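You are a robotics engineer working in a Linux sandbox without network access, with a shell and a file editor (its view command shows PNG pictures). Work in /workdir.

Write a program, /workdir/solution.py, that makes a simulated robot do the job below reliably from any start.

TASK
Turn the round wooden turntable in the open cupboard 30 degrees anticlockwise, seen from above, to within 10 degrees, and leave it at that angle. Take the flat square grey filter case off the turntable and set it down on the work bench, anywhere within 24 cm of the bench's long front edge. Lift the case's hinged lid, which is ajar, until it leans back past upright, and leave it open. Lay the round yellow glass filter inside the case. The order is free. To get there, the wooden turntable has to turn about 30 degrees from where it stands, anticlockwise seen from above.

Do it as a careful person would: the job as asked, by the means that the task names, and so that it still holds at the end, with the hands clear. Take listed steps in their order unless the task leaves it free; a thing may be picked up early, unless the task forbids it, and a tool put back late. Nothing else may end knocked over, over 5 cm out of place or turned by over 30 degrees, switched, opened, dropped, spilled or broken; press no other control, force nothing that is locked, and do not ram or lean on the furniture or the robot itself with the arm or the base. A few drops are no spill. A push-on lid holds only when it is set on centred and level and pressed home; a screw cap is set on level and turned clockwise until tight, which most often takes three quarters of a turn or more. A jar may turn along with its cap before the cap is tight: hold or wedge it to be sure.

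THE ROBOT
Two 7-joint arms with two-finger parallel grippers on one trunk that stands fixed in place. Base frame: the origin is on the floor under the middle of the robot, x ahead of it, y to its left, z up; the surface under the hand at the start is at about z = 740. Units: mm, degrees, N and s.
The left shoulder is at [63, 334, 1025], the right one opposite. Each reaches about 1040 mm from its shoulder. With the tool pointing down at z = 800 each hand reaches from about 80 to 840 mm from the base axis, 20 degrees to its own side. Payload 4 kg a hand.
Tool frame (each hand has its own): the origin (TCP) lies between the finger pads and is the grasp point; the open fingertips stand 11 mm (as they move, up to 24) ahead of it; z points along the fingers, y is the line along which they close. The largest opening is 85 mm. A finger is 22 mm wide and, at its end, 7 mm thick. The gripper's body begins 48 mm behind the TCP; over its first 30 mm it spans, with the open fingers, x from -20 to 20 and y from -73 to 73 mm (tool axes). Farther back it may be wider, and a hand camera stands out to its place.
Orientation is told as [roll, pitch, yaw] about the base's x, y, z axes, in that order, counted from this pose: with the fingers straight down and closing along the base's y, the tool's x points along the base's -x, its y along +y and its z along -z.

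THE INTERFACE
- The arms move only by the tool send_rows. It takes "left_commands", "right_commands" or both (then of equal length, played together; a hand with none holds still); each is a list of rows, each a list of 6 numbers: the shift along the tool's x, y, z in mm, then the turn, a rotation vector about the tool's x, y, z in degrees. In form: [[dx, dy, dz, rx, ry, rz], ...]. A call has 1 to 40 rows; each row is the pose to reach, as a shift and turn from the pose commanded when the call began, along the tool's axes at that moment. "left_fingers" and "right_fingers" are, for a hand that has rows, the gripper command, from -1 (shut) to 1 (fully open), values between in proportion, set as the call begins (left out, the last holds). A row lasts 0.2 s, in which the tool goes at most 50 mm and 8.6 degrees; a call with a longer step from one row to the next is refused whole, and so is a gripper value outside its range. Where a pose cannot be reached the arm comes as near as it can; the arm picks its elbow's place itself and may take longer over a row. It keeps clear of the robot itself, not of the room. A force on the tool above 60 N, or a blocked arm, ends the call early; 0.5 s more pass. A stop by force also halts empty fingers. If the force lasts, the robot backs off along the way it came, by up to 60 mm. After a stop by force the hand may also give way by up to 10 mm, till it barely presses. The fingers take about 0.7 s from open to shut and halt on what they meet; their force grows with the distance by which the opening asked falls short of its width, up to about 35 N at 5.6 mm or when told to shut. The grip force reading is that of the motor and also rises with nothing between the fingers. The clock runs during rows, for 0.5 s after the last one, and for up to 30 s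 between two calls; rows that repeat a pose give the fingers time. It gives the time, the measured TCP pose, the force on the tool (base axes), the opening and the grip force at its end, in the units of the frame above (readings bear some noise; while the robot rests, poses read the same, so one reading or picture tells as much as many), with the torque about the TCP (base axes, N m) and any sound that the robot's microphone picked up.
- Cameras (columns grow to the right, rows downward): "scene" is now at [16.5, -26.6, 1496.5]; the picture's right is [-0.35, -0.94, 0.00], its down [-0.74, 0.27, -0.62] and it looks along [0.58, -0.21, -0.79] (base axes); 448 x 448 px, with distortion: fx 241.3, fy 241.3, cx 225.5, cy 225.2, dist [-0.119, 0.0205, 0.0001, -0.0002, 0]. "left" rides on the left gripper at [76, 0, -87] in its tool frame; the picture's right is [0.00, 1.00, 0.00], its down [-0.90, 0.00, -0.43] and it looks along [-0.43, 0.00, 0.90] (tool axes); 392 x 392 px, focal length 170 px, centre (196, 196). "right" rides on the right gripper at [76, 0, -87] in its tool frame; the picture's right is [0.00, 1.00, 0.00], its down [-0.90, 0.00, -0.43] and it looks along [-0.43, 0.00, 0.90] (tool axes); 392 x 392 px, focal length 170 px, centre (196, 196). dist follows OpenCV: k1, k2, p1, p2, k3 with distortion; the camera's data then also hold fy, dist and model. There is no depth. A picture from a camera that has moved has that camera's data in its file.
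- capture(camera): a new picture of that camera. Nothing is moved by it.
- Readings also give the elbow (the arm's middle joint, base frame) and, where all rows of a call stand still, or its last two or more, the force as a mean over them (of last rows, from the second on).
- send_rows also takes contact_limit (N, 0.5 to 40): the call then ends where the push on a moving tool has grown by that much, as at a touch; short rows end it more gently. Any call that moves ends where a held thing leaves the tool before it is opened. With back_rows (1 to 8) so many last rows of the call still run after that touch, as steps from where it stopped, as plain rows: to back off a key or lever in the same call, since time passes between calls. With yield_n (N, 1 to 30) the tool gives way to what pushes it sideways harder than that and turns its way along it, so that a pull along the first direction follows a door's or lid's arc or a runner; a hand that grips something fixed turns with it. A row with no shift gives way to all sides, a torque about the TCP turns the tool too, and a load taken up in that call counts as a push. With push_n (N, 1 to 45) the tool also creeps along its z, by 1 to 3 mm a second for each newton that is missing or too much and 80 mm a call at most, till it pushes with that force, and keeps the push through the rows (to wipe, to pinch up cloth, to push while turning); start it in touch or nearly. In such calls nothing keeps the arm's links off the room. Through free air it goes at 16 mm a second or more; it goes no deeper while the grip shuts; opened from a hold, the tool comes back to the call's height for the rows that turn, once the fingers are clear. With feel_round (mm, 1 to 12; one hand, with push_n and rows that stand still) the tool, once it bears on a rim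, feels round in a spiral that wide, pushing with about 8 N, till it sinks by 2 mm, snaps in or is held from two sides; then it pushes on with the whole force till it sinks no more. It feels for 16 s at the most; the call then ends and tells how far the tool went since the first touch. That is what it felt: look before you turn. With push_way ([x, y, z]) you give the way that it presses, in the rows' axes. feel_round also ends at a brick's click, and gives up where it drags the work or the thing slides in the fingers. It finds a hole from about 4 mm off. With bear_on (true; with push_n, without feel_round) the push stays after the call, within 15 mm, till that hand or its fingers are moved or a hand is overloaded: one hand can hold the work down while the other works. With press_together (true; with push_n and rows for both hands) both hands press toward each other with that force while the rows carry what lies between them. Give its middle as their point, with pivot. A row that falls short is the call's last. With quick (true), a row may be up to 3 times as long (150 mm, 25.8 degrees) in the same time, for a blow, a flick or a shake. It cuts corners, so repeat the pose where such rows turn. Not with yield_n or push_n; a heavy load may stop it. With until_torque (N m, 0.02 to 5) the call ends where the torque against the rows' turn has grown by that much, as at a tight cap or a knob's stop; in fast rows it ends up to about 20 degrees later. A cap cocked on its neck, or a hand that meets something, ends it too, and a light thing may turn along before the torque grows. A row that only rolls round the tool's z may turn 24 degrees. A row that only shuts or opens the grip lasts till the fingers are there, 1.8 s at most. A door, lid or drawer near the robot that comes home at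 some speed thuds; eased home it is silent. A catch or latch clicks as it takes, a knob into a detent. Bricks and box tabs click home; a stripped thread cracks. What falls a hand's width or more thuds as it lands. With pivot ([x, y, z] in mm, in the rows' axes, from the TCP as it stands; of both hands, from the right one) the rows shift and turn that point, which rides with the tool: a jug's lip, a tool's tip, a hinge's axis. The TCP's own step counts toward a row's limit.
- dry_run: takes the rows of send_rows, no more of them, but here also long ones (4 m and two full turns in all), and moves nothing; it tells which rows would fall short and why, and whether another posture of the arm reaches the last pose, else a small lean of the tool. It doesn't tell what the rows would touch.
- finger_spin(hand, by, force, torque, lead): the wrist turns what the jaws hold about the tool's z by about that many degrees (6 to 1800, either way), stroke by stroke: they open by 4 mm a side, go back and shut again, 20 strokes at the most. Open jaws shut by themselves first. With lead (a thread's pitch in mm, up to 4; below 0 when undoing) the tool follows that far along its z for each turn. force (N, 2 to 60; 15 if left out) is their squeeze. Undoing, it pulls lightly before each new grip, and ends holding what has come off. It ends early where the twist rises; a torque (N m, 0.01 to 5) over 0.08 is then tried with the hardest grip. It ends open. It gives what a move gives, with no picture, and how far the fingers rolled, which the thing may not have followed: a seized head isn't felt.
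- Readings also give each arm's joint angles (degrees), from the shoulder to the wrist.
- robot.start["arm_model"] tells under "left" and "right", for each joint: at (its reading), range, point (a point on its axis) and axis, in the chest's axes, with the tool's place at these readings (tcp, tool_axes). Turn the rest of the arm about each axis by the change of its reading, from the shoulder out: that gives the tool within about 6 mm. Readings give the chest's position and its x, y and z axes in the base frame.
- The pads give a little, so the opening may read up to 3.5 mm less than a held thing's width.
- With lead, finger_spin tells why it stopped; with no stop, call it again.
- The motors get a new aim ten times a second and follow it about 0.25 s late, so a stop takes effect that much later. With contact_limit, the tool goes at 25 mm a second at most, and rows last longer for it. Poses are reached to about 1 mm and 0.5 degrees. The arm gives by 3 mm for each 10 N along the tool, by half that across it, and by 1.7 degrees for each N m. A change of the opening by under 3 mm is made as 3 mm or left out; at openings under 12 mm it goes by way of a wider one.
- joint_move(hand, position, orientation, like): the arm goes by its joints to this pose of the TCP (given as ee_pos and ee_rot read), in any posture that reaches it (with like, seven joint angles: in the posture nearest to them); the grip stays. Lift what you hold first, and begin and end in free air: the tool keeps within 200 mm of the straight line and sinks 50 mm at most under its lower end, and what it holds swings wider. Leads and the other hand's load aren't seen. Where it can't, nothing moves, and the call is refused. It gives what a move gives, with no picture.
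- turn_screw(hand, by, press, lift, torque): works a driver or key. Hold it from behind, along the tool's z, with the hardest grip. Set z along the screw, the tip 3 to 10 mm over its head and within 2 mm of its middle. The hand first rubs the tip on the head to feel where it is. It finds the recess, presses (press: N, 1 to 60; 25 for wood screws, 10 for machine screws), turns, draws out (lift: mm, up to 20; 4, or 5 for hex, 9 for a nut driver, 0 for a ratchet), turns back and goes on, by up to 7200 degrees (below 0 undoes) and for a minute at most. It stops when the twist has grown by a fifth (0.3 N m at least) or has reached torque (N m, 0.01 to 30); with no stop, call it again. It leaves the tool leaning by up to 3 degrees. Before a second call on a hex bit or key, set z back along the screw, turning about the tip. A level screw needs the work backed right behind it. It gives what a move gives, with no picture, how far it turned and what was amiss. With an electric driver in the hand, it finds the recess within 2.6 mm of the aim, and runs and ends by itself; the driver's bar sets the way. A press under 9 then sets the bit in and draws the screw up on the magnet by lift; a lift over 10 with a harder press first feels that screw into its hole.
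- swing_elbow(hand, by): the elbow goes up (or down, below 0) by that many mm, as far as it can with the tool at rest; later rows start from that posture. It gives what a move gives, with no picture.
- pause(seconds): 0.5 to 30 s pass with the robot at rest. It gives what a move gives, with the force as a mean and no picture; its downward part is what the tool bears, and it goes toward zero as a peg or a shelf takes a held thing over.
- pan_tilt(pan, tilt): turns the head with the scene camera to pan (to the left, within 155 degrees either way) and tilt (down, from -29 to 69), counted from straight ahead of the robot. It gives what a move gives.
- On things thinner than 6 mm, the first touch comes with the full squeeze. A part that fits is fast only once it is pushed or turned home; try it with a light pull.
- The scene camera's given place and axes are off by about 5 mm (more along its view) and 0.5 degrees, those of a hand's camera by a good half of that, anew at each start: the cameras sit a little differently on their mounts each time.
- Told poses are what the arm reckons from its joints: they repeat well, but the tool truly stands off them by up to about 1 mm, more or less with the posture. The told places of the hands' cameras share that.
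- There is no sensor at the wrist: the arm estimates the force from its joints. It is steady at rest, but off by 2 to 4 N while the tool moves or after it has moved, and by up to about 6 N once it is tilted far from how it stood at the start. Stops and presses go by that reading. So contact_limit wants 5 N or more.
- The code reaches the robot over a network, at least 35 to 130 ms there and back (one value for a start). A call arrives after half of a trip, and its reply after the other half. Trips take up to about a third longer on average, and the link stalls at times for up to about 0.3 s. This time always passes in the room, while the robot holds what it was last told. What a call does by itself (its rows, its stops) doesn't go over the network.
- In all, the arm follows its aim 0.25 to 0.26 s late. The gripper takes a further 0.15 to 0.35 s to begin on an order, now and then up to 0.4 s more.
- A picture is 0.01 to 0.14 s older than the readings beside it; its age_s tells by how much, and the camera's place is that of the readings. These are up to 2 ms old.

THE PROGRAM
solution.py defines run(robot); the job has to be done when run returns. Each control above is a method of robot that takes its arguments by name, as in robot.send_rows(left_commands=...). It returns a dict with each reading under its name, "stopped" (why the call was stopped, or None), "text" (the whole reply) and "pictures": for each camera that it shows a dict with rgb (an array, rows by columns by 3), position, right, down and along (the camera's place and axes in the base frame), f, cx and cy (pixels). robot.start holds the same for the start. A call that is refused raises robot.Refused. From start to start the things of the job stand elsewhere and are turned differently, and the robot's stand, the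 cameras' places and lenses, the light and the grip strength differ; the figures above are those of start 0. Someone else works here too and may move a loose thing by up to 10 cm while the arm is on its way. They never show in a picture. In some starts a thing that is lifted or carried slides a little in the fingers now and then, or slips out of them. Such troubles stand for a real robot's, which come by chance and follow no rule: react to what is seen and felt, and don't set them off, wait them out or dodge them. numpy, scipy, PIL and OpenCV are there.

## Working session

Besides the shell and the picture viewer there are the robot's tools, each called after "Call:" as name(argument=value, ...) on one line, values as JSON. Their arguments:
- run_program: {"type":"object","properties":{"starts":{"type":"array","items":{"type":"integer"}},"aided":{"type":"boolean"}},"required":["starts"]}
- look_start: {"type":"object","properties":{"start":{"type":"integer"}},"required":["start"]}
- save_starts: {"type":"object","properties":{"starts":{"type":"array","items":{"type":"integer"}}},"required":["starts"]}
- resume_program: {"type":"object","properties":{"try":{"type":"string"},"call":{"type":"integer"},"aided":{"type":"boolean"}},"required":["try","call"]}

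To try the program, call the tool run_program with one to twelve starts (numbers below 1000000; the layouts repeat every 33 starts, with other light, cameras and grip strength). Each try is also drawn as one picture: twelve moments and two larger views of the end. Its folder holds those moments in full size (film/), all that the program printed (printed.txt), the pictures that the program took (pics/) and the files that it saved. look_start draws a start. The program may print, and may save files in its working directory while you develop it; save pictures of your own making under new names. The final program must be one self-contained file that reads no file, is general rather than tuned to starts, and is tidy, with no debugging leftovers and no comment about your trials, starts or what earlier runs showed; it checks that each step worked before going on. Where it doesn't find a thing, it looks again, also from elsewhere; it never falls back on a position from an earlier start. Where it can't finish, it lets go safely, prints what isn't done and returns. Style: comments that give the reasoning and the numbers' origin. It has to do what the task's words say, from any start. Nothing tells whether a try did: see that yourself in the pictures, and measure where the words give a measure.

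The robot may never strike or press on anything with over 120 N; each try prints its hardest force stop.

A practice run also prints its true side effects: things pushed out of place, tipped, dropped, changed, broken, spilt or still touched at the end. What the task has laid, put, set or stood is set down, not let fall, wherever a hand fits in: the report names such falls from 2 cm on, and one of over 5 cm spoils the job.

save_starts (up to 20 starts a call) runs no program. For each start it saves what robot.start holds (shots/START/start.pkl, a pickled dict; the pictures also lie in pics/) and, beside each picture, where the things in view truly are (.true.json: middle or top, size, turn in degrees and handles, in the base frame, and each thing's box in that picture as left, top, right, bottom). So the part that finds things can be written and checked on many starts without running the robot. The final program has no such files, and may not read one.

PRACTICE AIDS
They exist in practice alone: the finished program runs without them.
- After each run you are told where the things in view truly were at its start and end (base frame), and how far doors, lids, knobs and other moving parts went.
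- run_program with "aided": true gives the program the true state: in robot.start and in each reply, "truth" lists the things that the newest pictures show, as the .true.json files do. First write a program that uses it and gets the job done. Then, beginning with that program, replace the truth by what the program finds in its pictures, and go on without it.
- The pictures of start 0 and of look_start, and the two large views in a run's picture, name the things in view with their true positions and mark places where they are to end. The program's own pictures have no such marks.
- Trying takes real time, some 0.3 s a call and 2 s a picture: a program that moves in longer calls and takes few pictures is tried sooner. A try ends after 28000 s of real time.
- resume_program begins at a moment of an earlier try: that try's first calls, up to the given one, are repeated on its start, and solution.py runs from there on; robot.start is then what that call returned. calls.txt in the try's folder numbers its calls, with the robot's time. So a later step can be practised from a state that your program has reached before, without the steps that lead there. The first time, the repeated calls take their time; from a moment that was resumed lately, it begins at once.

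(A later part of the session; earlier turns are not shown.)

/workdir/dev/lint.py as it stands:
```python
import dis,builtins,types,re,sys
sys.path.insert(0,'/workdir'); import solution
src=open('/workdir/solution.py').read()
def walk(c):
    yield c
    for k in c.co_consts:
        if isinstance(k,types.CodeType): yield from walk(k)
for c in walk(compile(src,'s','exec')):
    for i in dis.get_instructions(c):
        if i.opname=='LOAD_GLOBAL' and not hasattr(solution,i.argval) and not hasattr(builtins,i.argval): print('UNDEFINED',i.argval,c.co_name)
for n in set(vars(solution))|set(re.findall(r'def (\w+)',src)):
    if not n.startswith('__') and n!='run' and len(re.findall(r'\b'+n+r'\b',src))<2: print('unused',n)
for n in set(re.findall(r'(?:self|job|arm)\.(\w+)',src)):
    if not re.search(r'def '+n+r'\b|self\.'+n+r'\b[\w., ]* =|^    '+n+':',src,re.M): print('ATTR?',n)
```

```bash
cd /workdir && ls && ls dev | tail -50 && wc -l solution.py && cat dev/build.sh && diff <(cat solution.py) dev/final_candidate_7.py
```

```text
dev
pics
runs
shots
solution.py
start0
tab.py
v
t5.py
t6.py
t7.py
t8.py
t9.py
t_ba.py
t_ba2.py
t_cover.py
t_fmap.py
t_goal.py
t_land.py
t_map.py
t_out.py
t_plan.py
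t_plan2.py
t_plan3.py
t_plan4.py
t_plan5.py
t_route.py
t_show.py
u1.py
u10.py
u11.py
u12.py
u13.py
u14.py
u15.py
u16.py
u17.py
u18.py
u19.py
u2.py
u20.py
u21.py
u22.py
u23.py
u3.py
u4.py
u5.py
u6.py
u7.py
u8.py
u9.py
v1.py
v2.py
v3.py
v4.py
v5.py
v6.py
v7.py
1803 solution.py
#!/bin/bash
cd /workdir; cat dev/src/[0-9]*.py > solution.py; [ "$1" = dbg ] && cat dev/src/x_dbg.py >> solution.py; python dev/lint.py && wc -l solution.py
918c918
< def case_ways(case, across, way_out):
---
> def case_ways(case, way_out):
932,933c932
<         yield [before.shifted(way_out / 2), before, near, pinch,
<                lifted, lifted.shifted(across), lifted.shifted(across + way_out)]
---
>         yield [before.shifted(way_out / 2), before, near, pinch, lifted, lifted.shifted(way_out)]
1420,1430d1418
<     def exits(self, case):
<         """Pairs of shifts that take a lifted case into free air, the safest first.
< 
<         Should it slip off the turntable's rim, no hand gets at it behind the lenses. So it leaves
<         midway between them and the door, if the arm has room, and goes on till well clear of the rim.
<         """
<         if not self.case_in_cupboard:
<             return [(0 * Y, 15 * UP)]
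<         to_mouth = self.top + [-250, -35, 0] - case.pose.p
<         return [(to_mouth * Y, to_mouth * X), (0 * Y, to_mouth * X)]
< 
1432,1434c1420,1423
<         """A goal and a plan for the roomiest grip that leads anywhere; the plan tells the room at the taking."""
<         takings = (self.arm.plan([way], WALL_GAP, ["turntable", "bench"])
<                    for across, way_out in self.exits(case) for way in case_ways(case, across, way_out))
---
>         """The same for the roomiest grip that leads anywhere; the plan tells the room at the taking."""
>         # Out of the cupboard: straight back, until the case is well clear of the turntable.
>         way_out = (self.top[0] - 250 - case.pose.p[0]) * X if self.case_in_cupboard else 15 * UP
>         takings = (self.arm.plan([way], WALL_GAP, ["turntable", "bench"]) for way in case_ways(case, way_out))
```

Call:
run_program(starts=[375,410,411,412,419,394,395,374,376,380,381,382])

```text
start 375: the program ran to its end; ended at 219 s after 96 calls; force stops 0; side effects: none; picture: runs/100_start375/film.png
truly, at the start (base frame, mm): wooden turntable middle [960.0, -240.0, 973.0], turned to -0.0 degrees (shut 0.0, open 360.0); grey filter case middle [884.0, -135.0, 990.0], turned -135.0 degrees; bench front strip top [365.0, -50.0, 740.0], turned -90.0 degrees; grey filter case lid middle [888.0, -138.0, 1020.0], turned to 24.6 degrees (shut 0.0, open 125.0); yellow filter middle [374.0, 47.0, 743.0], turned 21.0 degrees; grey filter case top [885.0, -135.0, 986.0], turned -135.0 degrees; wide-angle lens front cap middle [532.0, 18.0, 841.0], turned -70.0 degrees; wide-angle lens focus ring middle [532.0, 18.0, 804.0], turned to 0.0 degrees (shut 0.0, open 120.0)
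truly, at the end (base frame, mm): wooden turntable middle [960.0, -240.0, 973.0], turned to 29.7 degrees (shut 0.0, open 360.0); grey filter case middle [408.0, -257.0, 747.0], turned -180.0 degrees; bench front strip top [365.0, -50.0, 740.0], turned -90.0 degrees; grey filter case lid middle [409.0, -331.0, 797.0], turned to 118.9 degrees (shut 0.0, open 125.0); yellow filter middle [408.0, -260.0, 747.0], turned 21.0 degrees; grey filter case top [408.0, -258.0, 743.0], turned -180.0 degrees; ultra-wide lens front cap middle [530.0, -120.0, 799.0], turned -115.0 degrees; ultra-wide lens focus ring middle [530.0, -120.0, 787.0], turned to 0.0 degrees (shut 0.0, open 120.0); ultra-wide lens middle [530.0, -120.0, 771.0], turned -115.0 degrees; ultra-wide lens aperture ring middle [530.0, -120.0, 760.0], turned to 0.0 degrees (shut 0.0, open 51.0); wide-angle lens front cap middle [532.0, 18.0, 841.0], turned -70.0 degrees; reportage lens front cap middle [622.0, -50.0, 829.0], turned -82.0 degrees; wide-angle lens focus ring middle [532.0, 18.0, 804.0], turned to 0.0 degrees (shut 0.0, open 120.0); wide-angle lens middle [532.0, 18.0, 792.0], turned -70.0 degrees; reportage lens focus ring middle [622.0, -50.0, 799.0], turned to 0.0 degrees (shut 0.0, open 120.0); reportage lens middle [622.0, -50.0, 786.0], turned -82.0 degrees
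truly, parts that move: wooden turntable turns from 0 (shut) to 360 (open) degrees: -0 at the start, -0 to 29.7 on the way, 29.7 at the end; grey filter case lid turns from 0 (shut) to 125 (open) degrees: 24.6 at the start, 24.1 to 118.9 on the way, 118.9 at the end; wide-angle lens focus ring turns from 0 (shut) to 120 (open) degrees: 0 at the start, 0 to 0 on the way, 0 at the end; right cupboard door turns from 0 (shut) to 128 (open) degrees: 128 at the start, 128 to 128 on the way, 128 at the end; cupboard wing latch turns from 0 (shut) to 90 (open) degrees: 90 at the start, 90 to 90 on the way, 90 at the end; ultra-wide lens focus ring turns from 0 (shut) to 120 (open) degrees: 0 at the start, 0 to 0 on the way, 0 at the end; ultra-wide lens aperture ring turns from 0 (shut) to 51 (open) degrees: 0 at the start, 0 to 0 on the way, 0 at the end; reportage lens focus ring turns from 0 (shut) to 120 (open) degrees: 0 at the start, 0 to 0 on the way, 0 at the end
Done: turntable at 30 degrees, lid at 124 degrees.

start 410: the program ran to its end; ended at 345 s after 133 calls; force stops 0; side effects: none; picture: runs/100_start410/film.png
truly, at the start (base frame, mm): wooden turntable middle [910.0, -190.0, 973.0], turned to -0.0 degrees (shut 0.0, open 360.0); grey filter case middle [822.0, -103.0, 990.0], turned -81.0 degrees; bench front strip top [315.0, 0.0, 740.0], turned -90.0 degrees; grey filter case lid middle [827.0, -103.0, 1020.0], turned to 24.6 degrees (shut 0.0, open 125.0); yellow filter middle [327.0, 82.0, 743.0], turned -137.0 degrees; grey filter case top [823.0, -103.0, 986.0], turned -81.0 degrees; wide-angle lens front cap middle [482.0, 68.0, 841.0], turned -70.0 degrees; wide-angle lens focus ring middle [482.0, 68.0, 804.0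], turned to 0.0 degrees (shut 0.0, open 120.0); cupboard wing latch middle [540.0, -545.0, 1172.0], turned to 90.0 degrees (shut 0.0, open 90.0); wide-angle lens middle [482.0, 68.0, 792.0], turned -70.0 degrees; reportage lens front cap middle [572.0, 0.0, 829.0], turned -82.0 degrees; ultra-wide lens front cap middle [480.0, -70.0, 799.0], turned -115.0 degrees
truly, at the end (base frame, mm): wooden turntable middle [910.0, -190.0, 973.0], turned to 29.3 degrees (shut 0.0, open 360.0); grey filter case middle [336.0, -529.0, 747.0], turned -121.0 degrees; bench front strip top [315.0, 0.0, 740.0], turned -90.0 degrees; grey filter case lid middle [399.0, -566.0, 797.0], turned to 118.4 degrees (shut 0.0, open 125.0); yellow filter middle [337.0, -529.0, 747.0], turned -138.0 degrees; grey filter case top [337.0, -529.0, 743.0], turned -121.0 degrees; ultra-wide lens front cap middle [480.0, -70.0, 799.0], turned -115.0 degrees; ultra-wide lens focus ring middle [480.0, -70.0, 787.0], turned to 0.0 degrees (shut 0.0, open 120.0); ultra-wide lens middle [480.0, -70.0, 771.0], turned -115.0 degrees; ultra-wide lens aperture ring middle [480.0, -70.0, 760.0], turned to 0.0 degrees (shut 0.0, open 51.0); right cupboard door middle [646.0, -455.0, 990.0], turned to 128.0 degrees (shut 0.0, open 128.0); wide-angle lens front cap middle [482.0, 68.0, 841.0], turned -70.0 degrees; reportage lens front cap middle [572.0, 0.0, 829.0], turned -82.0 degrees; wide-angle lens focus ring middle [482.0, 68.0, 804.0], turned to 0.0 degrees (shut 0.0, open 120.0); reportage lens focus ring middle [572.0, 0.0, 799.0], turned to 0.0 degrees (shut 0.0, open 120.0); wide-angle lens middle [482.0, 68.0, 792.0], turned -70.0 degrees
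truly, parts that move: wooden turntable turns from 0 (shut) to 360 (open) degrees: -0 at the start, -0 to 29.3 on the way, 29.3 at the end; grey filter case lid turns from 0 (shut) to 125 (open) degrees: 24.6 at the start, 23.6 to 118.4 on the way, 118.4 at the end; wide-angle lens focus ring turns from 0 (shut) to 120 (open) degrees: 0 at the start, 0 to 0 on the way, 0 at the end; cupboard wing latch turns from 0 (shut) to 90 (open) degrees: 90 at the start, 90 to 90 on the way, 90 at the end; right cupboard door turns from 0 (shut) to 128 (open) degrees: 128 at the start, 128 to 128 on the way, 128 at the end; telephoto lens aperture ring turns from 0 (shut) to 51 (open) degrees: 0 at the start, 0 to 0 on the way, 0 at the end; telephoto lens focus ring turns from 0 (shut) to 120 (open) degrees: 0 at the start, 0 to 0 on the way, 0 at the end; portrait lens focus ring turns from 0 (shut) to 120 (open) degrees: 0 at the start, 0 to 0 on the way, 0 at the end
laying the filter in the case: the filter is no longer where it was
Done: turntable at 30 degrees, lid at 118 degrees.

start 411: the program ran to its end; ended at 332 s after 138 calls; force stops 0; side effects: none; picture: runs/100_start411/film.png
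truly, at the start (base frame, mm): wooden turntable middle [910.0, -190.0, 973.0], turned to -0.0 degrees (shut 0.0, open 360.0); grey filter case middle [854.0, -118.0, 990.0], turned -72.0 degrees; bench front strip top [315.0, 0.0, 740.0], turned -90.0 degrees; grey filter case lid middle [859.0, -117.0, 1020.0], turned to 24.6 degrees (shut 0.0, open 125.0); yellow filter middle [321.0, 82.0, 743.0], turned -117.0 degrees; grey filter case top [855.0, -118.0, 986.0], turned -72.0 degrees; wide-angle lens front cap middle [482.0, 68.0, 841.0], turned -70.0 degrees; wide-angle lens focus ring middle [482.0, 68.0, 804.0], turned to 0.0 degrees (shut 0.0, open 120.0); cupboard wing latch middle [540.0, -545.0, 1172.0], turned to 90.0 degrees (shut 0.0, open 90.0); wide-angle lens middle [482.0, 68.0, 792.0], turned -70.0 degrees; ultra-wide lens front cap middle [480.0, -70.0, 799.0], turned -115.0 degrees; reportage lens front cap middle [572.0, 0.0, 829.0], turned -82.0 degrees
truly, at the end (base frame, mm): wooden turntable middle [910.0, -190.0, 973.0], turned to 29.7 degrees (shut 0.0, open 360.0); grey filter case middle [359.0, -257.0, 747.0], turned -179.0 degrees; bench front strip top [315.0, 0.0, 740.0], turned -90.0 degrees; grey filter case lid middle [361.0, -330.0, 798.0], turned to 118.0 degrees (shut 0.0, open 125.0); yellow filter middle [357.0, -260.0, 747.0], turned -117.0 degrees; grey filter case top [359.0, -258.0, 743.0], turned -179.0 degrees; ultra-wide lens front cap middle [480.0, -70.0, 799.0], turned -115.0 degrees; ultra-wide lens focus ring middle [480.0, -70.0, 787.0], turned to 0.0 degrees (shut 0.0, open 120.0); ultra-wide lens middle [480.0, -70.0, 771.0], turned -115.0 degrees; ultra-wide lens aperture ring middle [480.0, -70.0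, 760.0], turned to 0.0 degrees (shut 0.0, open 51.0); right cupboard door middle [646.0, -455.0, 990.0], turned to 128.0 degrees (shut 0.0, open 128.0); wide-angle lens front cap middle [482.0, 68.0, 841.0], turned -70.0 degrees; reportage lens front cap middle [572.0, 0.0, 829.0], turned -82.0 degrees; wide-angle lens focus ring middle [482.0, 68.0, 804.0], turned to 0.0 degrees (shut 0.0, open 120.0); reportage lens focus ring middle [572.0, 0.0, 799.0], turned to 0.0 degrees (shut 0.0, open 120.0); wide-angle lens middle [482.0, 68.0, 792.0], turned -70.0 degrees
truly, parts that move: wooden turntable turns from 0 (shut) to 360 (open) degrees: -0 at the start, -0 to 29.7 on the way, 29.7 at the end; grey filter case lid turns from 0 (shut) to 125 (open) degrees: 24.6 at the start, 23.5 to 118 on the way, 118 at the end; wide-angle lens focus ring turns from 0 (shut) to 120 (open) degrees: 0 at the start, 0 to 0 on the way, 0 at the end; cupboard wing latch turns from 0 (shut) to 90 (open) degrees: 90 at the start, 90 to 90 on the way, 90 at the end; right cupboard door turns from 0 (shut) to 128 (open) degrees: 128 at the start, 128 to 128 on the way, 128 at the end; telephoto lens aperture ring turns from 0 (shut) to 51 (open) degrees: 0 at the start, 0 to 0 on the way, 0 at the end; portrait lens focus ring turns from 0 (shut) to 120 (open) degrees: 0 at the start, 0 to 0 on the way, 0 at the end; telephoto lens focus ring turns from 0 (shut) to 120 (open) degrees: 0 at the start, 0 to 0 on the way, 0 at the end
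Done: turntable at 30 degrees, lid at 122 degrees.

start 412: the program ran to its end; ended at 389 s after 153 calls; force stops 0; side effects: none; picture: runs/100_start412/film.png
truly, at the start (base frame, mm): wooden turntable middle [910.0, -190.0, 973.0], turned to -0.0 degrees (shut 0.0, open 360.0); grey filter case middle [832.0, -114.0, 990.0], turned 45.0 degrees; bench front strip top [315.0, 0.0, 740.0], turned -90.0 degrees; grey filter case lid middle [828.0, -110.0, 1020.0], turned to 24.6 degrees (shut 0.0, open 125.0); yellow filter middle [360.0, 55.0, 743.0], turned -128.0 degrees; grey filter case top [831.0, -113.0, 986.0], turned 45.0 degrees; wide-angle lens front cap middle [482.0, 68.0, 841.0], turned -70.0 degrees; wide-angle lens focus ring middle [482.0, 68.0, 804.0], turned to 0.0 degrees (shut 0.0, open 120.0); cupboard wing latch middle [540.0, -545.0, 1172.0], turned to 90.0 degrees (shut 0.0, open 90.0); wide-angle lens middle [482.0, 68.0, 792.0], turned -70.0 degrees; reportage lens front cap middle [572.0, 0.0, 829.0], turned -82.0 degrees; ultra-wide lens front cap middle [480.0, -70.0, 799.0], turned -115.0 degrees
truly, at the end (base frame, mm): wooden turntable middle [910.0, -190.0, 973.0], turned to 31.1 degrees (shut 0.0, open 360.0); grey filter case middle [339.0, -140.0, 747.0], turned -61.0 degrees; bench front strip top [315.0, 0.0, 740.0], turned -90.0 degrees; grey filter case lid middle [402.0, -104.0, 798.0], turned to 118.3 degrees (shut 0.0, open 125.0); yellow filter middle [338.0, -140.0, 747.0], turned 142.0 degrees; grey filter case top [339.0, -140.0, 743.0], turned -61.0 degrees; ultra-wide lens front cap middle [480.0, -70.0, 799.0], turned -115.0 degrees; ultra-wide lens focus ring middle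 [480.0, -70.0, 787.0], turned to 0.0 degrees (shut 0.0, open 120.0); ultra-wide lens middle [480.0, -70.0, 771.0], turned -115.0 degrees; right cupboard door middle [646.0, -455.0, 990.0], turned to 128.0 degrees (shut 0.0, open 128.0); wide-angle lens front cap middle [482.0, 68.0, 841.0], turned -70.0 degrees; reportage lens front cap middle [572.0, 0.0, 829.0], turned -82.0 degrees; wide-angle lens focus ring middle [482.0, 68.0, 804.0], turned to 0.0 degrees (shut 0.0, open 120.0); reportage lens focus ring middle [572.0, 0.0, 799.0], turned to 0.0 degrees (shut 0.0, open 120.0); wide-angle lens middle [482.0, 68.0, 792.0], turned -70.0 degrees; reportage lens middle [572.0, 0.0, 786.0], turned -82.0 degrees
truly, parts that move: wooden turntable turns from 0 (shut) to 360 (open) degrees: -0 at the start, -44.5 to 31.1 on the way, 31.1 at the end; grey filter case lid turns from 0 (shut) to 125 (open) degrees: 24.6 at the start, 22.9 to 118.5 on the way, 118.3 at the end; wide-angle lens focus ring turns from 0 (shut) to 120 (open) degrees: 0 at the start, 0 to 0 on the way, 0 at the end; cupboard wing latch turns from 0 (shut) to 90 (open) degrees: 90 at the start, 90 to 90 on the way, 90 at the end; right cupboard door turns from 0 (shut) to 128 (open) degrees: 128 at the start, 128 to 128 on the way, 128 at the end; telephoto lens aperture ring turns from 0 (shut) to 51 (open) degrees: 0 at the start, 0 to 0 on the way, 0 at the end; telephoto lens focus ring turns from 0 (shut) to 120 (open) degrees: 0 at the start, 0 to 0 on the way, 0 at the end; portrait lens focus ring turns from 0 (shut) to 120 (open) degrees: 0 at the start, 0 to 0 on the way, 0 at the end
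Done: turntable at 31 degrees, lid at 118 degrees.

start 419: the program ran to its end; ended at 257 s after 106 calls; force stops 0; side effects: none; picture: runs/100_start419/film.png
truly, at the start (base frame, mm): wooden turntable middle [910.0, -190.0, 973.0], turned to -0.0 degrees (shut 0.0, open 360.0); grey filter case middle [848.0, -123.0, 990.0], turned -4.0 degrees; bench front strip top [315.0, 0.0, 740.0], turned -90.0 degrees; grey filter case lid middle [848.0, -118.0, 1020.0], turned to 24.6 degrees (shut 0.0, open 125.0); yellow filter middle [221.0, 22.0, 743.0], turned 168.0 degrees; grey filter case top [848.0, -122.0, 986.0], turned -4.0 degrees; wide-angle lens front cap middle [482.0, 68.0, 841.0], turned -70.0 degrees; wide-angle lens focus ring middle [482.0, 68.0, 804.0], turned to 0.0 degrees (shut 0.0, open 120.0); wide-angle lens middle [482.0, 68.0, 792.0], turned -70.0 degrees; reportage lens front cap middle [572.0, 0.0, 829.0], turned -82.0 degrees; ultra-wide lens front cap middle [480.0, -70.0, 799.0], turned -115.0 degrees
truly, at the end (base frame, mm): wooden turntable middle [910.0, -190.0, 973.0], turned to 29.4 degrees (shut 0.0, open 360.0); grey filter case middle [336.0, -529.0, 747.0], turned -120.0 degrees; bench front strip top [315.0, 0.0, 740.0], turned -90.0 degrees; grey filter case lid middle [400.0, -566.0, 797.0], turned to 118.5 degrees (shut 0.0, open 125.0); yellow filter middle [338.0, -530.0, 747.0], turned 169.0 degrees; grey filter case top [337.0, -530.0, 743.0], turned -120.0 degrees; ultra-wide lens front cap middle [480.0, -70.0, 799.0], turned -115.0 degrees; ultra-wide lens focus ring middle [480.0, -70.0, 787.0], turned to 0.0 degrees (shut 0.0, open 120.0); ultra-wide lens middle [480.0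, -70.0, 771.0], turned -115.0 degrees; ultra-wide lens aperture ring middle [480.0, -70.0, 760.0], turned to 0.0 degrees (shut 0.0, open 51.0); right cupboard door middle [646.0, -455.0, 990.0], turned to 128.0 degrees (shut 0.0, open 128.0); wide-angle lens front cap middle [482.0, 68.0, 841.0], turned -70.0 degrees; reportage lens front cap middle [572.0, 0.0, 829.0], turned -82.0 degrees; wide-angle lens focus ring middle [482.0, 68.0, 804.0], turned to 0.0 degrees (shut 0.0, open 120.0); reportage lens focus ring middle [572.0, 0.0, 799.0], turned to 0.0 degrees (shut 0.0, open 120.0); wide-angle lens middle [482.0, 68.0, 792.0], turned -70.0 degrees
truly, parts that move: wooden turntable turns from 0 (shut) to 360 (open) degrees: -0 at the start, -0 to 29.5 on the way, 29.4 at the end; grey filter case lid turns from 0 (shut) to 125 (open) degrees: 24.6 at the start, 23 to 118.5 on the way, 118.5 at the end; wide-angle lens focus ring turns from 0 (shut) to 120 (open) degrees: 0 at the start, 0 to 0 on the way, 0 at the end; right cupboard door turns from 0 (shut) to 128 (open) degrees: 128 at the start, 128 to 128 on the way, 128 at the end; cupboard wing latch turns from 0 (shut) to 90 (open) degrees: 90 at the start, 90 to 90 on the way, 90 at the end; ultra-wide lens focus ring turns from 0 (shut) to 120 (open) degrees: 0 at the start, 0 to 0 on the way, 0 at the end; telephoto lens aperture ring turns from 0 (shut) to 51 (open) degrees: 0 at the start, 0 to 0 on the way, 0 at the end; left cupboard door turns from 0 (shut) to 125 (open) degrees: 0 at the start, 0 to 0 on the way, 0 at the end
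Done: turntable at 29 degrees, lid at 118 degrees.

start 394: the program ran to its end; ended at 262 s after 122 calls; force stops 0; side effects: none; picture: runs/100_start394/film.png
truly, at the start (base frame, mm): wooden turntable middle [960.0, -190.0, 973.0], turned to -0.0 degrees (shut 0.0, open 360.0); grey filter case middle [896.0, -121.0, 990.0], turned -85.0 degrees; bench front strip top [365.0, 0.0, 740.0], turned -90.0 degrees; grey filter case lid middle [901.0, -121.0, 1020.0], turned to 24.6 degrees (shut 0.0, open 125.0); yellow filter middle [405.0, 62.0, 743.0], turned -3.0 degrees; grey filter case top [897.0, -121.0, 986.0], turned -85.0 degrees; wide-angle lens front cap middle [532.0, 68.0, 841.0], turned -70.0 degrees; wide-angle lens focus ring middle [532.0, 68.0, 804.0], turned to 0.0 degrees (shut 0.0, open 120.0)
truly, at the end (base frame, mm): wooden turntable middle [960.0, -190.0, 973.0], turned to 29.3 degrees (shut 0.0, open 360.0); grey filter case middle [391.0, -259.0, 747.0], turned -165.0 degrees; bench front strip top [365.0, 0.0, 740.0], turned -90.0 degrees; grey filter case lid middle [411.0, -330.0, 797.0], turned to 118.3 degrees (shut 0.0, open 125.0); yellow filter middle [391.0, -262.0, 747.0], turned -3.0 degrees; grey filter case top [392.0, -260.0, 743.0], turned -165.0 degrees; ultra-wide lens front cap middle [530.0, -70.0, 799.0], turned -115.0 degrees; ultra-wide lens focus ring middle [530.0, -70.0, 787.0], turned to 0.0 degrees (shut 0.0, open 120.0); ultra-wide lens middle [530.0, -70.0, 771.0], turned -115.0 degrees; ultra-wide lens aperture ring middle [530.0, -70.0, 760.0], turned to 0.0 degrees (shut 0.0, open 51.0); right cupboard door middle [696.0, -455.0, 990.0], turned to 128.0 degrees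 (shut 0.0, open 128.0); wide-angle lens front cap middle [532.0, 68.0, 841.0], turned -70.0 degrees; reportage lens front cap middle [622.0, 0.0, 829.0], turned -82.0 degrees; wide-angle lens focus ring middle [532.0, 68.0, 804.0], turned to 0.0 degrees (shut 0.0, open 120.0); reportage lens focus ring middle [622.0, 0.0, 799.0], turned to 0.0 degrees (shut 0.0, open 120.0); wide-angle lens middle [532.0, 68.0, 792.0], turned -70.0 degrees
truly, parts that move: wooden turntable turns from 0 (shut) to 360 (open) degrees: -0 at the start, -0 to 29.3 on the way, 29.3 at the end; grey filter case lid turns from 0 (shut) to 125 (open) degrees: 24.6 at the start, 24.1 to 118.5 on the way, 118.3 at the end; wide-angle lens focus ring turns from 0 (shut) to 120 (open) degrees: 0 at the start, 0 to 0 on the way, 0 at the end; cupboard wing latch turns from 0 (shut) to 90 (open) degrees: 90 at the start, 90 to 90 on the way, 90 at the end; right cupboard door turns from 0 (shut) to 128 (open) degrees: 128 at the start, 128 to 128 on the way, 128 at the end; telephoto lens aperture ring turns from 0 (shut) to 51 (open) degrees: 0 at the start, 0 to 0 on the way, 0 at the end; telephoto lens focus ring turns from 0 (shut) to 120 (open) degrees: 0 at the start, 0 to 0 on the way, 0 at the end; ultra-wide lens focus ring turns from 0 (shut) to 120 (open) degrees: 0 at the start, 0 to 0 on the way, 0 at the end
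laying the filter in the case: the filter is no longer where it was
Done: turntable at 30 degrees, lid at 119 degrees.

start 395: the program ran to its end; ended at 286 s after 108 calls; force stops 0; side effects: none; picture: runs/100_start395/film.png
truly, at the start (base frame, mm): wooden turntable middle [910.0, -190.0, 973.0], turned to -0.0 degrees (shut 0.0, open 360.0); grey filter case middle [844.0, -119.0, 990.0], turned -56.0 degrees; bench front strip top [315.0, 0.0, 740.0], turned -90.0 degrees; grey filter case lid middle [848.0, -116.0, 1020.0], turned to 24.6 degrees (shut 0.0, open 125.0); yellow filter middle [360.0, 64.0, 743.0], turned 110.0 degrees; grey filter case top [845.0, -118.0, 986.0], turned -56.0 degrees; cupboard wing latch middle [540.0, -545.0, 1172.0], turned to 90.0 degrees (shut 0.0, open 90.0); right cupboard door middle [646.0, -455.0, 990.0], turned to 128.0 degrees (shut 0.0, open 128.0); wide-angle lens front cap middle [482.0, 68.0, 841.0], turned -70.0 degrees
truly, at the end (base frame, mm): wooden turntable middle [910.0, -190.0, 973.0], turned to 30.6 degrees (shut 0.0, open 360.0); grey filter case middle [340.0, -500.0, 747.0], turned -120.0 degrees; bench front strip top [315.0, 0.0, 740.0], turned -90.0 degrees; grey filter case lid middle [403.0, -536.0, 798.0], turned to 117.8 degrees (shut 0.0, open 125.0); yellow filter middle [341.0, -501.0, 747.0], turned -157.0 degrees; grey filter case top [341.0, -500.0, 743.0], turned -120.0 degrees; ultra-wide lens front cap middle [480.0, -70.0, 799.0], turned -115.0 degrees; ultra-wide lens focus ring middle [480.0, -70.0, 787.0], turned to 0.0 degrees (shut 0.0, open 120.0); ultra-wide lens middle [480.0, -70.0, 771.0], turned -115.0 degrees; ultra-wide lens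 aperture ring middle [480.0, -70.0, 760.0], turned to 0.0 degrees (shut 0.0, open 51.0); right cupboard door middle [646.0, -455.0, 990.0], turned to 128.0 degrees (shut 0.0, open 128.0); wide-angle lens front cap middle [482.0, 68.0, 841.0], turned -70.0 degrees; reportage lens front cap middle [572.0, 0.0, 829.0], turned -82.0 degrees; wide-angle lens focus ring middle [482.0, 68.0, 804.0], turned to 0.0 degrees (shut 0.0, open 120.0); reportage lens focus ring middle [572.0, 0.0, 799.0], turned to 0.0 degrees (shut 0.0, open 120.0); wide-angle lens middle [482.0, 68.0, 792.0], turned -70.0 degrees
truly, parts that move: wooden turntable turns from 0 (shut) to 360 (open) degrees: -0 at the start, -0 to 30.6 on the way, 30.6 at the end; grey filter case lid turns from 0 (shut) to 125 (open) degrees: 24.6 at the start, 24.2 to 117.9 on the way, 117.8 at the end; cupboard wing latch turns from 0 (shut) to 90 (open) degrees: 90 at the start, 90 to 90 on the way, 90 at the end; right cupboard door turns from 0 (shut) to 128 (open) degrees: 128 at the start, 128 to 128 on the way, 128 at the end; telephoto lens aperture ring turns from 0 (shut) to 51 (open) degrees: 0 at the start, 0 to 0 on the way, 0 at the end; portrait lens focus ring turns from 0 (shut) to 120 (open) degrees: 0 at the start, 0 to 0 on the way, 0 at the end; telephoto lens focus ring turns from 0 (shut) to 120 (open) degrees: 0 at the start, 0 to 0 on the way, 0 at the end; macro lens aperture ring turns from 0 (shut) to 60 (open) degrees: 0 at the start, 0 to 0 on the way, 0 at the end
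Done: turntable at 30 degrees, lid at 118 degrees.

start 374: the program ran to its end; ended at 238 s after 110 calls; force stops 0; side effects: none; picture: runs/100_start374/film.png
truly, at the start (base frame, mm): wooden turntable middle [910.0, -240.0, 973.0], turned to -0.0 degrees (shut 0.0, open 360.0); grey filter case middle [834.0, -135.0, 990.0], turned -135.0 degrees; bench front strip top [315.0, -50.0, 740.0], turned -90.0 degrees; grey filter case lid middle [838.0, -138.0, 1020.0], turned to 24.6 degrees (shut 0.0, open 125.0); yellow filter middle [282.0, 70.0, 743.0], turned 23.0 degrees; grey filter case top [835.0, -135.0, 986.0], turned -135.0 degrees; wide-angle lens front cap middle [482.0, 18.0, 841.0], turned -70.0 degrees; cupboard wing latch middle [540.0, -595.0, 1172.0], turned to 90.0 degrees (shut 0.0, open 90.0)
truly, at the end (base frame, mm): wooden turntable middle [910.0, -240.0, 973.0], turned to 29.1 degrees (shut 0.0, open 360.0); grey filter case middle [354.0, -259.0, 747.0], turned 179.0 degrees; bench front strip top [315.0, -50.0, 740.0], turned -90.0 degrees; grey filter case lid middle [353.0, -332.0, 798.0], turned to 118.1 degrees (shut 0.0, open 125.0); yellow filter middle [352.0, -259.0, 747.0], turned -25.0 degrees; grey filter case top [354.0, -259.0, 743.0], turned 179.0 degrees; ultra-wide lens front cap middle [480.0, -120.0, 799.0], turned -115.0 degrees; ultra-wide lens focus ring middle [480.0, -120.0, 787.0], turned to 0.0 degrees (shut 0.0, open 120.0); ultra-wide lens middle [480.0, -120.0, 771.0], turned -115.0 degrees; ultra-wide lens aperture ring middle [480.0, -120.0, 760.0], turned to 0.0 degrees (shut 0.0, open 51.0); wide-angle lens front cap middle [482.0, 18.0, 841.0], turned -70.0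 degrees; reportage lens front cap middle [572.0, -50.0, 829.0], turned -82.0 degrees; wide-angle lens focus ring middle [482.0, 18.0, 804.0], turned to 0.0 degrees (shut 0.0, open 120.0); wide-angle lens middle [482.0, 18.0, 792.0], turned -70.0 degrees; reportage lens focus ring middle [572.0, -50.0, 799.0], turned to 0.0 degrees (shut 0.0, open 120.0); reportage lens middle [572.0, -50.0, 786.0], turned -82.0 degrees
truly, parts that move: wooden turntable turns from 0 (shut) to 360 (open) degrees: -0 at the start, -0 to 29.1 on the way, 29.1 at the end; grey filter case lid turns from 0 (shut) to 125 (open) degrees: 24.6 at the start, 24 to 118.5 on the way, 118.1 at the end; cupboard wing latch turns from 0 (shut) to 90 (open) degrees: 90 at the start, 90 to 90 on the way, 90 at the end; right cupboard door turns from 0 (shut) to 128 (open) degrees: 128 at the start, 128 to 128 on the way, 128 at the end; left cupboard door turns from 0 (shut) to 125 (open) degrees: 0 at the start, 0 to 0 on the way, 0 at the end; macro lens aperture ring turns from 0 (shut) to 60 (open) degrees: 0 at the start, 0 to 0 on the way, 0 at the end; wide-angle lens focus ring turns from 0 (shut) to 120 (open) degrees: 0 at the start, 0 to 0 on the way, 0 at the end; macro lens focus ring turns from 0 (shut) to 120 (open) degrees: 0 at the start, 0 to 0 on the way, 0 at the end
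laying the filter in the case: the filter is no longer where it was
Done: turntable at 28 degrees, lid at 120 degrees.

start 376: the program ran to its end; ended at 212 s after 93 calls; force stops 0; side effects: none; picture: runs/100_start376/film.png
truly, at the start (base frame, mm): wooden turntable middle [910.0, -190.0, 973.0], turned to -0.0 degrees (shut 0.0, open 360.0); grey filter case middle [834.0, -85.0, 990.0], turned -135.0 degrees; bench front strip top [315.0, 0.0, 740.0], turned -90.0 degrees; grey filter case lid middle [838.0, -88.0, 1020.0], turned to 24.6 degrees (shut 0.0, open 125.0); yellow filter middle [249.0, 101.0, 743.0], turned -2.0 degrees; grey filter case top [835.0, -85.0, 986.0], turned -135.0 degrees; wide-angle lens front cap middle [482.0, 68.0, 841.0], turned -70.0 degrees; wide-angle lens focus ring middle [482.0, 68.0, 804.0], turned to 0.0 degrees (shut 0.0, open 120.0); cupboard wing latch middle [540.0, -545.0, 1172.0], turned to 90.0 degrees (shut 0.0, open 90.0); wide-angle lens middle [482.0, 68.0, 792.0], turned -70.0 degrees; ultra-wide lens front cap middle [480.0, -70.0, 799.0], turned -115.0 degrees
truly, at the end (base frame, mm): wooden turntable middle [910.0, -190.0, 973.0], turned to 29.4 degrees (shut 0.0, open 360.0); grey filter case middle [360.0, -257.0, 747.0], turned -179.0 degrees; bench front strip top [315.0, 0.0, 740.0], turned -90.0 degrees; grey filter case lid middle [360.0, -331.0, 797.0], turned to 118.6 degrees (shut 0.0, open 125.0); yellow filter middle [360.0, -258.0, 747.0], turned -2.0 degrees; grey filter case top [360.0, -258.0, 743.0], turned -179.0 degrees; ultra-wide lens front cap middle [480.0, -70.0, 799.0], turned -115.0 degrees; ultra-wide lens focus ring middle [480.0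, -70.0, 787.0], turned to 0.0 degrees (shut 0.0, open 120.0); ultra-wide lens middle [480.0, -70.0, 771.0], turned -115.0 degrees; ultra-wide lens aperture ring middle [480.0, -70.0, 760.0], turned to 0.0 degrees (shut 0.0, open 51.0); right cupboard door middle [646.0, -455.0, 990.0], turned to 128.0 degrees (shut 0.0, open 128.0); wide-angle lens front cap middle [482.0, 68.0, 841.0], turned -70.0 degrees; cupboard wing latch middle [540.0, -545.0, 1172.0], turned to 90.0 degrees (shut 0.0, open 90.0); reportage lens front cap middle [572.0, 0.0, 829.0], turned -82.0 degrees; wide-angle lens focus ring middle [482.0, 68.0, 804.0], turned to 0.0 degrees (shut 0.0, open 120.0); reportage lens focus ring middle [572.0, 0.0, 799.0], turned to 0.0 degrees (shut 0.0, open 120.0)
truly, parts that move: wooden turntable turns from 0 (shut) to 360 (open) degrees: -0 at the start, -0 to 29.4 on the way, 29.4 at the end; grey filter case lid turns from 0 (shut) to 125 (open) degrees: 24.6 at the start, 24.3 to 118.6 on the way, 118.6 at the end; wide-angle lens focus ring turns from 0 (shut) to 120 (open) degrees: 0 at the start, 0 to 0 on the way, 0 at the end; cupboard wing latch turns from 0 (shut) to 90 (open) degrees: 90 at the start, 90 to 90 on the way, 90 at the end; right cupboard door turns from 0 (shut) to 128 (open) degrees: 128 at the start, 128 to 128 on the way, 128 at the end; telephoto lens aperture ring turns from 0 (shut) to 51 (open) degrees: 0 at the start, 0 to 0 on the way, 0 at the end; ultra-wide lens focus ring turns from 0 (shut) to 120 (open) degrees: 0 at the start, 0 to 0 on the way, 0 at the end; portrait lens focus ring turns from 0 (shut) to 120 (open) degrees: 0 at the start, 0 to 0 on the way, 0 at the end
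Done: turntable at 30 degrees, lid at 123 degrees.

start 380: the program ran to its end; ended at 221 s after 97 calls; force stops 0; side effects: none; picture: runs/100_start380/film.png
truly, at the start (base frame, mm): wooden turntable middle [910.0, -240.0, 973.0], turned to -0.0 degrees (shut 0.0, open 360.0); grey filter case middle [834.0, -134.0, 990.0], turned -135.0 degrees; bench front strip top [315.0, -50.0, 740.0], turned -90.0 degrees; grey filter case lid middle [838.0, -138.0, 1020.0], turned to 24.6 degrees (shut 0.0, open 125.0); yellow filter middle [226.0, 29.0, 743.0], turned -176.0 degrees; grey filter case top [835.0, -135.0, 986.0], turned -135.0 degrees; cupboard wing latch middle [540.0, -595.0, 1172.0], turned to 90.0 degrees (shut 0.0, open 90.0); wide-angle lens front cap middle [482.0, 18.0, 841.0], turned -70.0 degrees; right cupboard door middle [646.0, -505.0, 990.0], turned to 128.0 degrees (shut 0.0, open 128.0); wide-angle lens focus ring middle [482.0, 18.0, 804.0], turned to 0.0 degrees (shut 0.0, open 120.0); ultra-wide lens front cap middle [480.0, -120.0, 799.0], turned -115.0 degrees
truly, at the end (base frame, mm): wooden turntable middle [910.0, -240.0, 973.0], turned to 29.3 degrees (shut 0.0, open 360.0); grey filter case middle [352.0, -259.0, 747.0], turned -180.0 degrees; bench front strip top [315.0, -50.0, 740.0], turned -90.0 degrees; grey filter case lid middle [353.0, -332.0, 798.0], turned to 118.0 degrees (shut 0.0, open 125.0); yellow filter middle [351.0, -261.0, 747.0], turned -176.0 degrees; grey filter case top [352.0, -260.0, 743.0], turned -180.0 degrees; ultra-wide lens front cap middle [480.0, -120.0, 799.0], turned -115.0 degrees; ultra-wide lens focus ring middle [480.0, -120.0, 787.0], turned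 to 0.0 degrees (shut 0.0, open 120.0); ultra-wide lens middle [480.0, -120.0, 771.0], turned -115.0 degrees; ultra-wide lens aperture ring middle [480.0, -120.0, 760.0], turned to 0.0 degrees (shut 0.0, open 51.0); wide-angle lens front cap middle [482.0, 18.0, 841.0], turned -70.0 degrees; reportage lens front cap middle [572.0, -50.0, 829.0], turned -82.0 degrees; wide-angle lens focus ring middle [482.0, 18.0, 804.0], turned to 0.0 degrees (shut 0.0, open 120.0); wide-angle lens middle [482.0, 18.0, 792.0], turned -70.0 degrees; reportage lens focus ring middle [572.0, -50.0, 799.0], turned to 0.0 degrees (shut 0.0, open 120.0); reportage lens middle [572.0, -50.0, 786.0], turned -82.0 degrees
truly, parts that move: wooden turntable turns from 0 (shut) to 360 (open) degrees: -0 at the start, -0 to 29.3 on the way, 29.3 at the end; grey filter case lid turns from 0 (shut) to 125 (open) degrees: 24.6 at the start, 23.8 to 118 on the way, 118 at the end; cupboard wing latch turns from 0 (shut) to 90 (open) degrees: 90 at the start, 90 to 90 on the way, 90 at the end; right cupboard door turns from 0 (shut) to 128 (open) degrees: 128 at the start, 128 to 128 on the way, 128 at the end; wide-angle lens focus ring turns from 0 (shut) to 120 (open) degrees: 0 at the start, 0 to 0 on the way, 0 at the end; telephoto lens aperture ring turns from 0 (shut) to 51 (open) degrees: 0 at the start, 0 to 0 on the way, 0 at the end; portrait lens focus ring turns from 0 (shut) to 120 (open) degrees: 0 at the start, 0 to 0 on the way, 0 at the end; ultra-wide lens focus ring turns from 0 (shut) to 120 (open) degrees: 0 at the start, 0 to 0 on the way, 0 at the end
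Done: turntable at 30 degrees, lid at 120 degrees.

start 381: the program ran to its end; ended at 207 s after 91 calls; force stops 0; side effects: none; picture: runs/100_start381/film.png
truly, at the start (base frame, mm): wooden turntable middle [910.0, -140.0, 973.0], turned to -0.0 degrees (shut 0.0, open 360.0); grey filter case middle [834.0, -35.0, 990.0], turned -135.0 degrees; bench front strip top [315.0, 50.0, 740.0], turned -90.0 degrees; grey filter case lid middle [838.0, -38.0, 1020.0], turned to 24.6 degrees (shut 0.0, open 125.0); yellow filter middle [259.0, 146.0, 743.0], turned 56.0 degrees; grey filter case top [835.0, -35.0, 986.0], turned -135.0 degrees; cupboard wing latch middle [540.0, -495.0, 1172.0], turned to 90.0 degrees (shut 0.0, open 90.0); wide-angle lens front cap middle [482.0, 118.0, 841.0], turned -70.0 degrees; wide-angle lens focus ring middle [482.0, 118.0, 804.0], turned to 0.0 degrees (shut 0.0, open 120.0); wide-angle lens middle [482.0, 118.0, 792.0], turned -70.0 degrees; reportage lens front cap middle [572.0, 50.0, 829.0], turned -82.0 degrees; right cupboard door middle [646.0, -405.0, 990.0], turned to 128.0 degrees (shut 0.0, open 128.0)
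truly, at the end (base frame, mm): wooden turntable middle [910.0, -140.0, 973.0], turned to 29.1 degrees (shut 0.0, open 360.0); grey filter case middle [359.0, -258.0, 747.0], turned -180.0 degrees; bench front strip top [315.0, 50.0, 740.0], turned -90.0 degrees; grey filter case lid middle [360.0, -331.0, 798.0], turned to 118.3 degrees (shut 0.0, open 125.0); yellow filter middle [358.0, -259.0, 747.0], turned 56.0 degrees; grey filter case top [359.0, -259.0, 743.0], turned -180.0 degrees; ultra-wide lens front cap middle [480.0, -20.0, 799.0], turned -115.0 degrees; right cupboard door middle [646.0, -405.0, 990.0], turned to 128.0 degrees (shut 0.0, open 128.0); ultra-wide lens focus ring middle [480.0, -20.0, 787.0], turned to 0.0 degrees (shut 0.0, open 120.0); ultra-wide lens middle [480.0, -20.0, 771.0], turned -115.0 degrees; ultra-wide lens aperture ring middle [480.0, -20.0, 760.0], turned to 0.0 degrees (shut 0.0, open 51.0); reportage lens front cap middle [572.0, 50.0, 829.0], turned -82.0 degrees; camera battery middle [506.0, -541.0, 750.0], turned -70.0 degrees; wide-angle lens front cap middle [482.0, 118.0, 841.0], turned -70.0 degrees; reportage lens focus ring middle [572.0, 50.0, 799.0], turned to 0.0 degrees (shut 0.0, open 120.0)
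truly, parts that move: wooden turntable turns from 0 (shut) to 360 (open) degrees: -0 at the start, -0.1 to 29.1 on the way, 29.1 at the end; grey filter case lid turns from 0 (shut) to 125 (open) degrees: 24.6 at the start, 24.1 to 118.3 on the way, 118.3 at the end; cupboard wing latch turns from 0 (shut) to 90 (open) degrees: 90 at the start, 90 to 90 on the way, 90 at the end; wide-angle lens focus ring turns from 0 (shut) to 120 (open) degrees: 0 at the start, 0 to 0 on the way, 0 at the end; right cupboard door turns from 0 (shut) to 128 (open) degrees: 128 at the start, 128 to 128 on the way, 128 at the end; telephoto lens aperture ring turns from 0 (shut) to 51 (open) degrees: 0 at the start, 0 to 0 on the way, 0 at the end; telephoto lens focus ring turns from 0 (shut) to 120 (open) degrees: 0 at the start, 0 to 0 on the way, 0 at the end; ultra-wide lens focus ring turns from 0 (shut) to 120 (open) degrees: 0 at the start, 0 to 0 on the way, 0 at the end
Done: turntable at 29 degrees, lid at 120 degrees.

start 382: the program ran to its end; ended at 207 s after 72 calls; force stops 0; side effects: filter case tipped; picture: runs/100_start382/film.png
truly, at the start (base frame, mm): wooden turntable middle [910.0, -140.0, 973.0], turned to -0.0 degrees (shut 0.0, open 360.0); grey filter case middle [834.0, -35.0, 990.0], turned -135.0 degrees; bench front strip top [315.0, 50.0, 740.0], turned -90.0 degrees; grey filter case lid middle [838.0, -38.0, 1020.0], turned to 24.6 degrees (shut 0.0, open 125.0); yellow filter middle [271.0, 144.0, 743.0], turned -76.0 degrees; grey filter case top [835.0, -35.0, 986.0], turned -135.0 degrees; cupboard wing latch middle [540.0, -495.0, 1172.0], turned to 90.0 degrees (shut 0.0, open 90.0); wide-angle lens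 front cap middle [482.0, 118.0, 841.0], turned -70.0 degrees; ultra-wide lens front cap middle [480.0, -20.0, 799.0], turned -115.0 degrees; wide-angle lens focus ring middle [482.0, 118.0, 804.0], turned to 0.0 degrees (shut 0.0, open 120.0)
truly, at the end (base frame, mm): wooden turntable middle [910.0, -140.0, 973.0], turned to 29.1 degrees (shut 0.0, open 360.0); grey filter case middle [706.0, -251.0, 788.0], turned -67.0 degrees; bench front strip top [315.0, 50.0, 740.0], turned -90.0 degrees; grey filter case lid middle [737.0, -238.0, 785.0], turned to 30.0 degrees (shut 0.0, open 125.0); yellow filter middle [271.0, 144.0, 743.0], turned -76.0 degrees; grey filter case top [702.0, -253.0, 787.0], turned -67.0 degrees; ultra-wide lens front cap middle [480.0, -20.0, 799.0], turned -115.0 degrees; right cupboard door middle [646.0, -405.0, 990.0], turned to 128.0 degrees (shut 0.0, open 128.0); ultra-wide lens focus ring middle [480.0, -20.0, 787.0], turned to 0.0 degrees (shut 0.0, open 120.0); ultra-wide lens middle [480.0, -20.0, 771.0], turned -115.0 degrees; ultra-wide lens aperture ring middle [480.0, -20.0, 760.0], turned to 0.0 degrees (shut 0.0, open 51.0); reportage lens front cap middle [572.0, 50.0, 829.0], turned -82.0 degrees; camera battery middle [506.0, -541.0, 750.0], turned -70.0 degrees; wide-angle lens front cap middle [482.0, 118.0, 841.0], turned -70.0 degrees; reportage lens focus ring middle [572.0, 50.0, 799.0], turned to 0.0 degrees (shut 0.0, open 120.0)
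truly, parts that move: wooden turntable turns from 0 (shut) to 360 (open) degrees: -0 at the start, -0.3 to 29.1 on the way, 29.1 at the end; grey filter case lid turns from 0 (shut) to 125 (open) degrees: 24.6 at the start, 24.6 to 30 on the way, 30 at the end; cupboard wing latch turns from 0 (shut) to 90 (open) degrees: 90 at the start, 90 to 90 on the way, 90 at the end; wide-angle lens focus ring turns from 0 (shut) to 120 (open) degrees: 0 at the start, 0 to 0 on the way, 0 at the end; right cupboard door turns from 0 (shut) to 128 (open) degrees: 128 at the start, 128 to 128 on the way, 128 at the end; telephoto lens aperture ring turns from 0 (shut) to 51 (open) degrees: 0 at the start, 0 to 0 on the way, 0 at the end; ultra-wide lens focus ring turns from 0 (shut) to 120 (open) degrees: 0 at the start, 0 to 0 on the way, 0 at the end; ultra-wide lens aperture ring turns from 0 (shut) to 51 (open) degrees: 0 at the start, 0 to 0 on the way, 0 at the end
setting the case on the bench: stopped in row 18 (right hand): the held thing left the tool; the commanded pose is now the measured one
setting the case on the bench: the case stands on edge
setting the case on the bench: the case stands on edge
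setting the case on the bench: the case stands on edge
setting the case on the bench: the case stands on edge
setting the case on the bench: the case stands on edge
Not done: setting the case on the bench, opening the lid, laying the filter in the case
```

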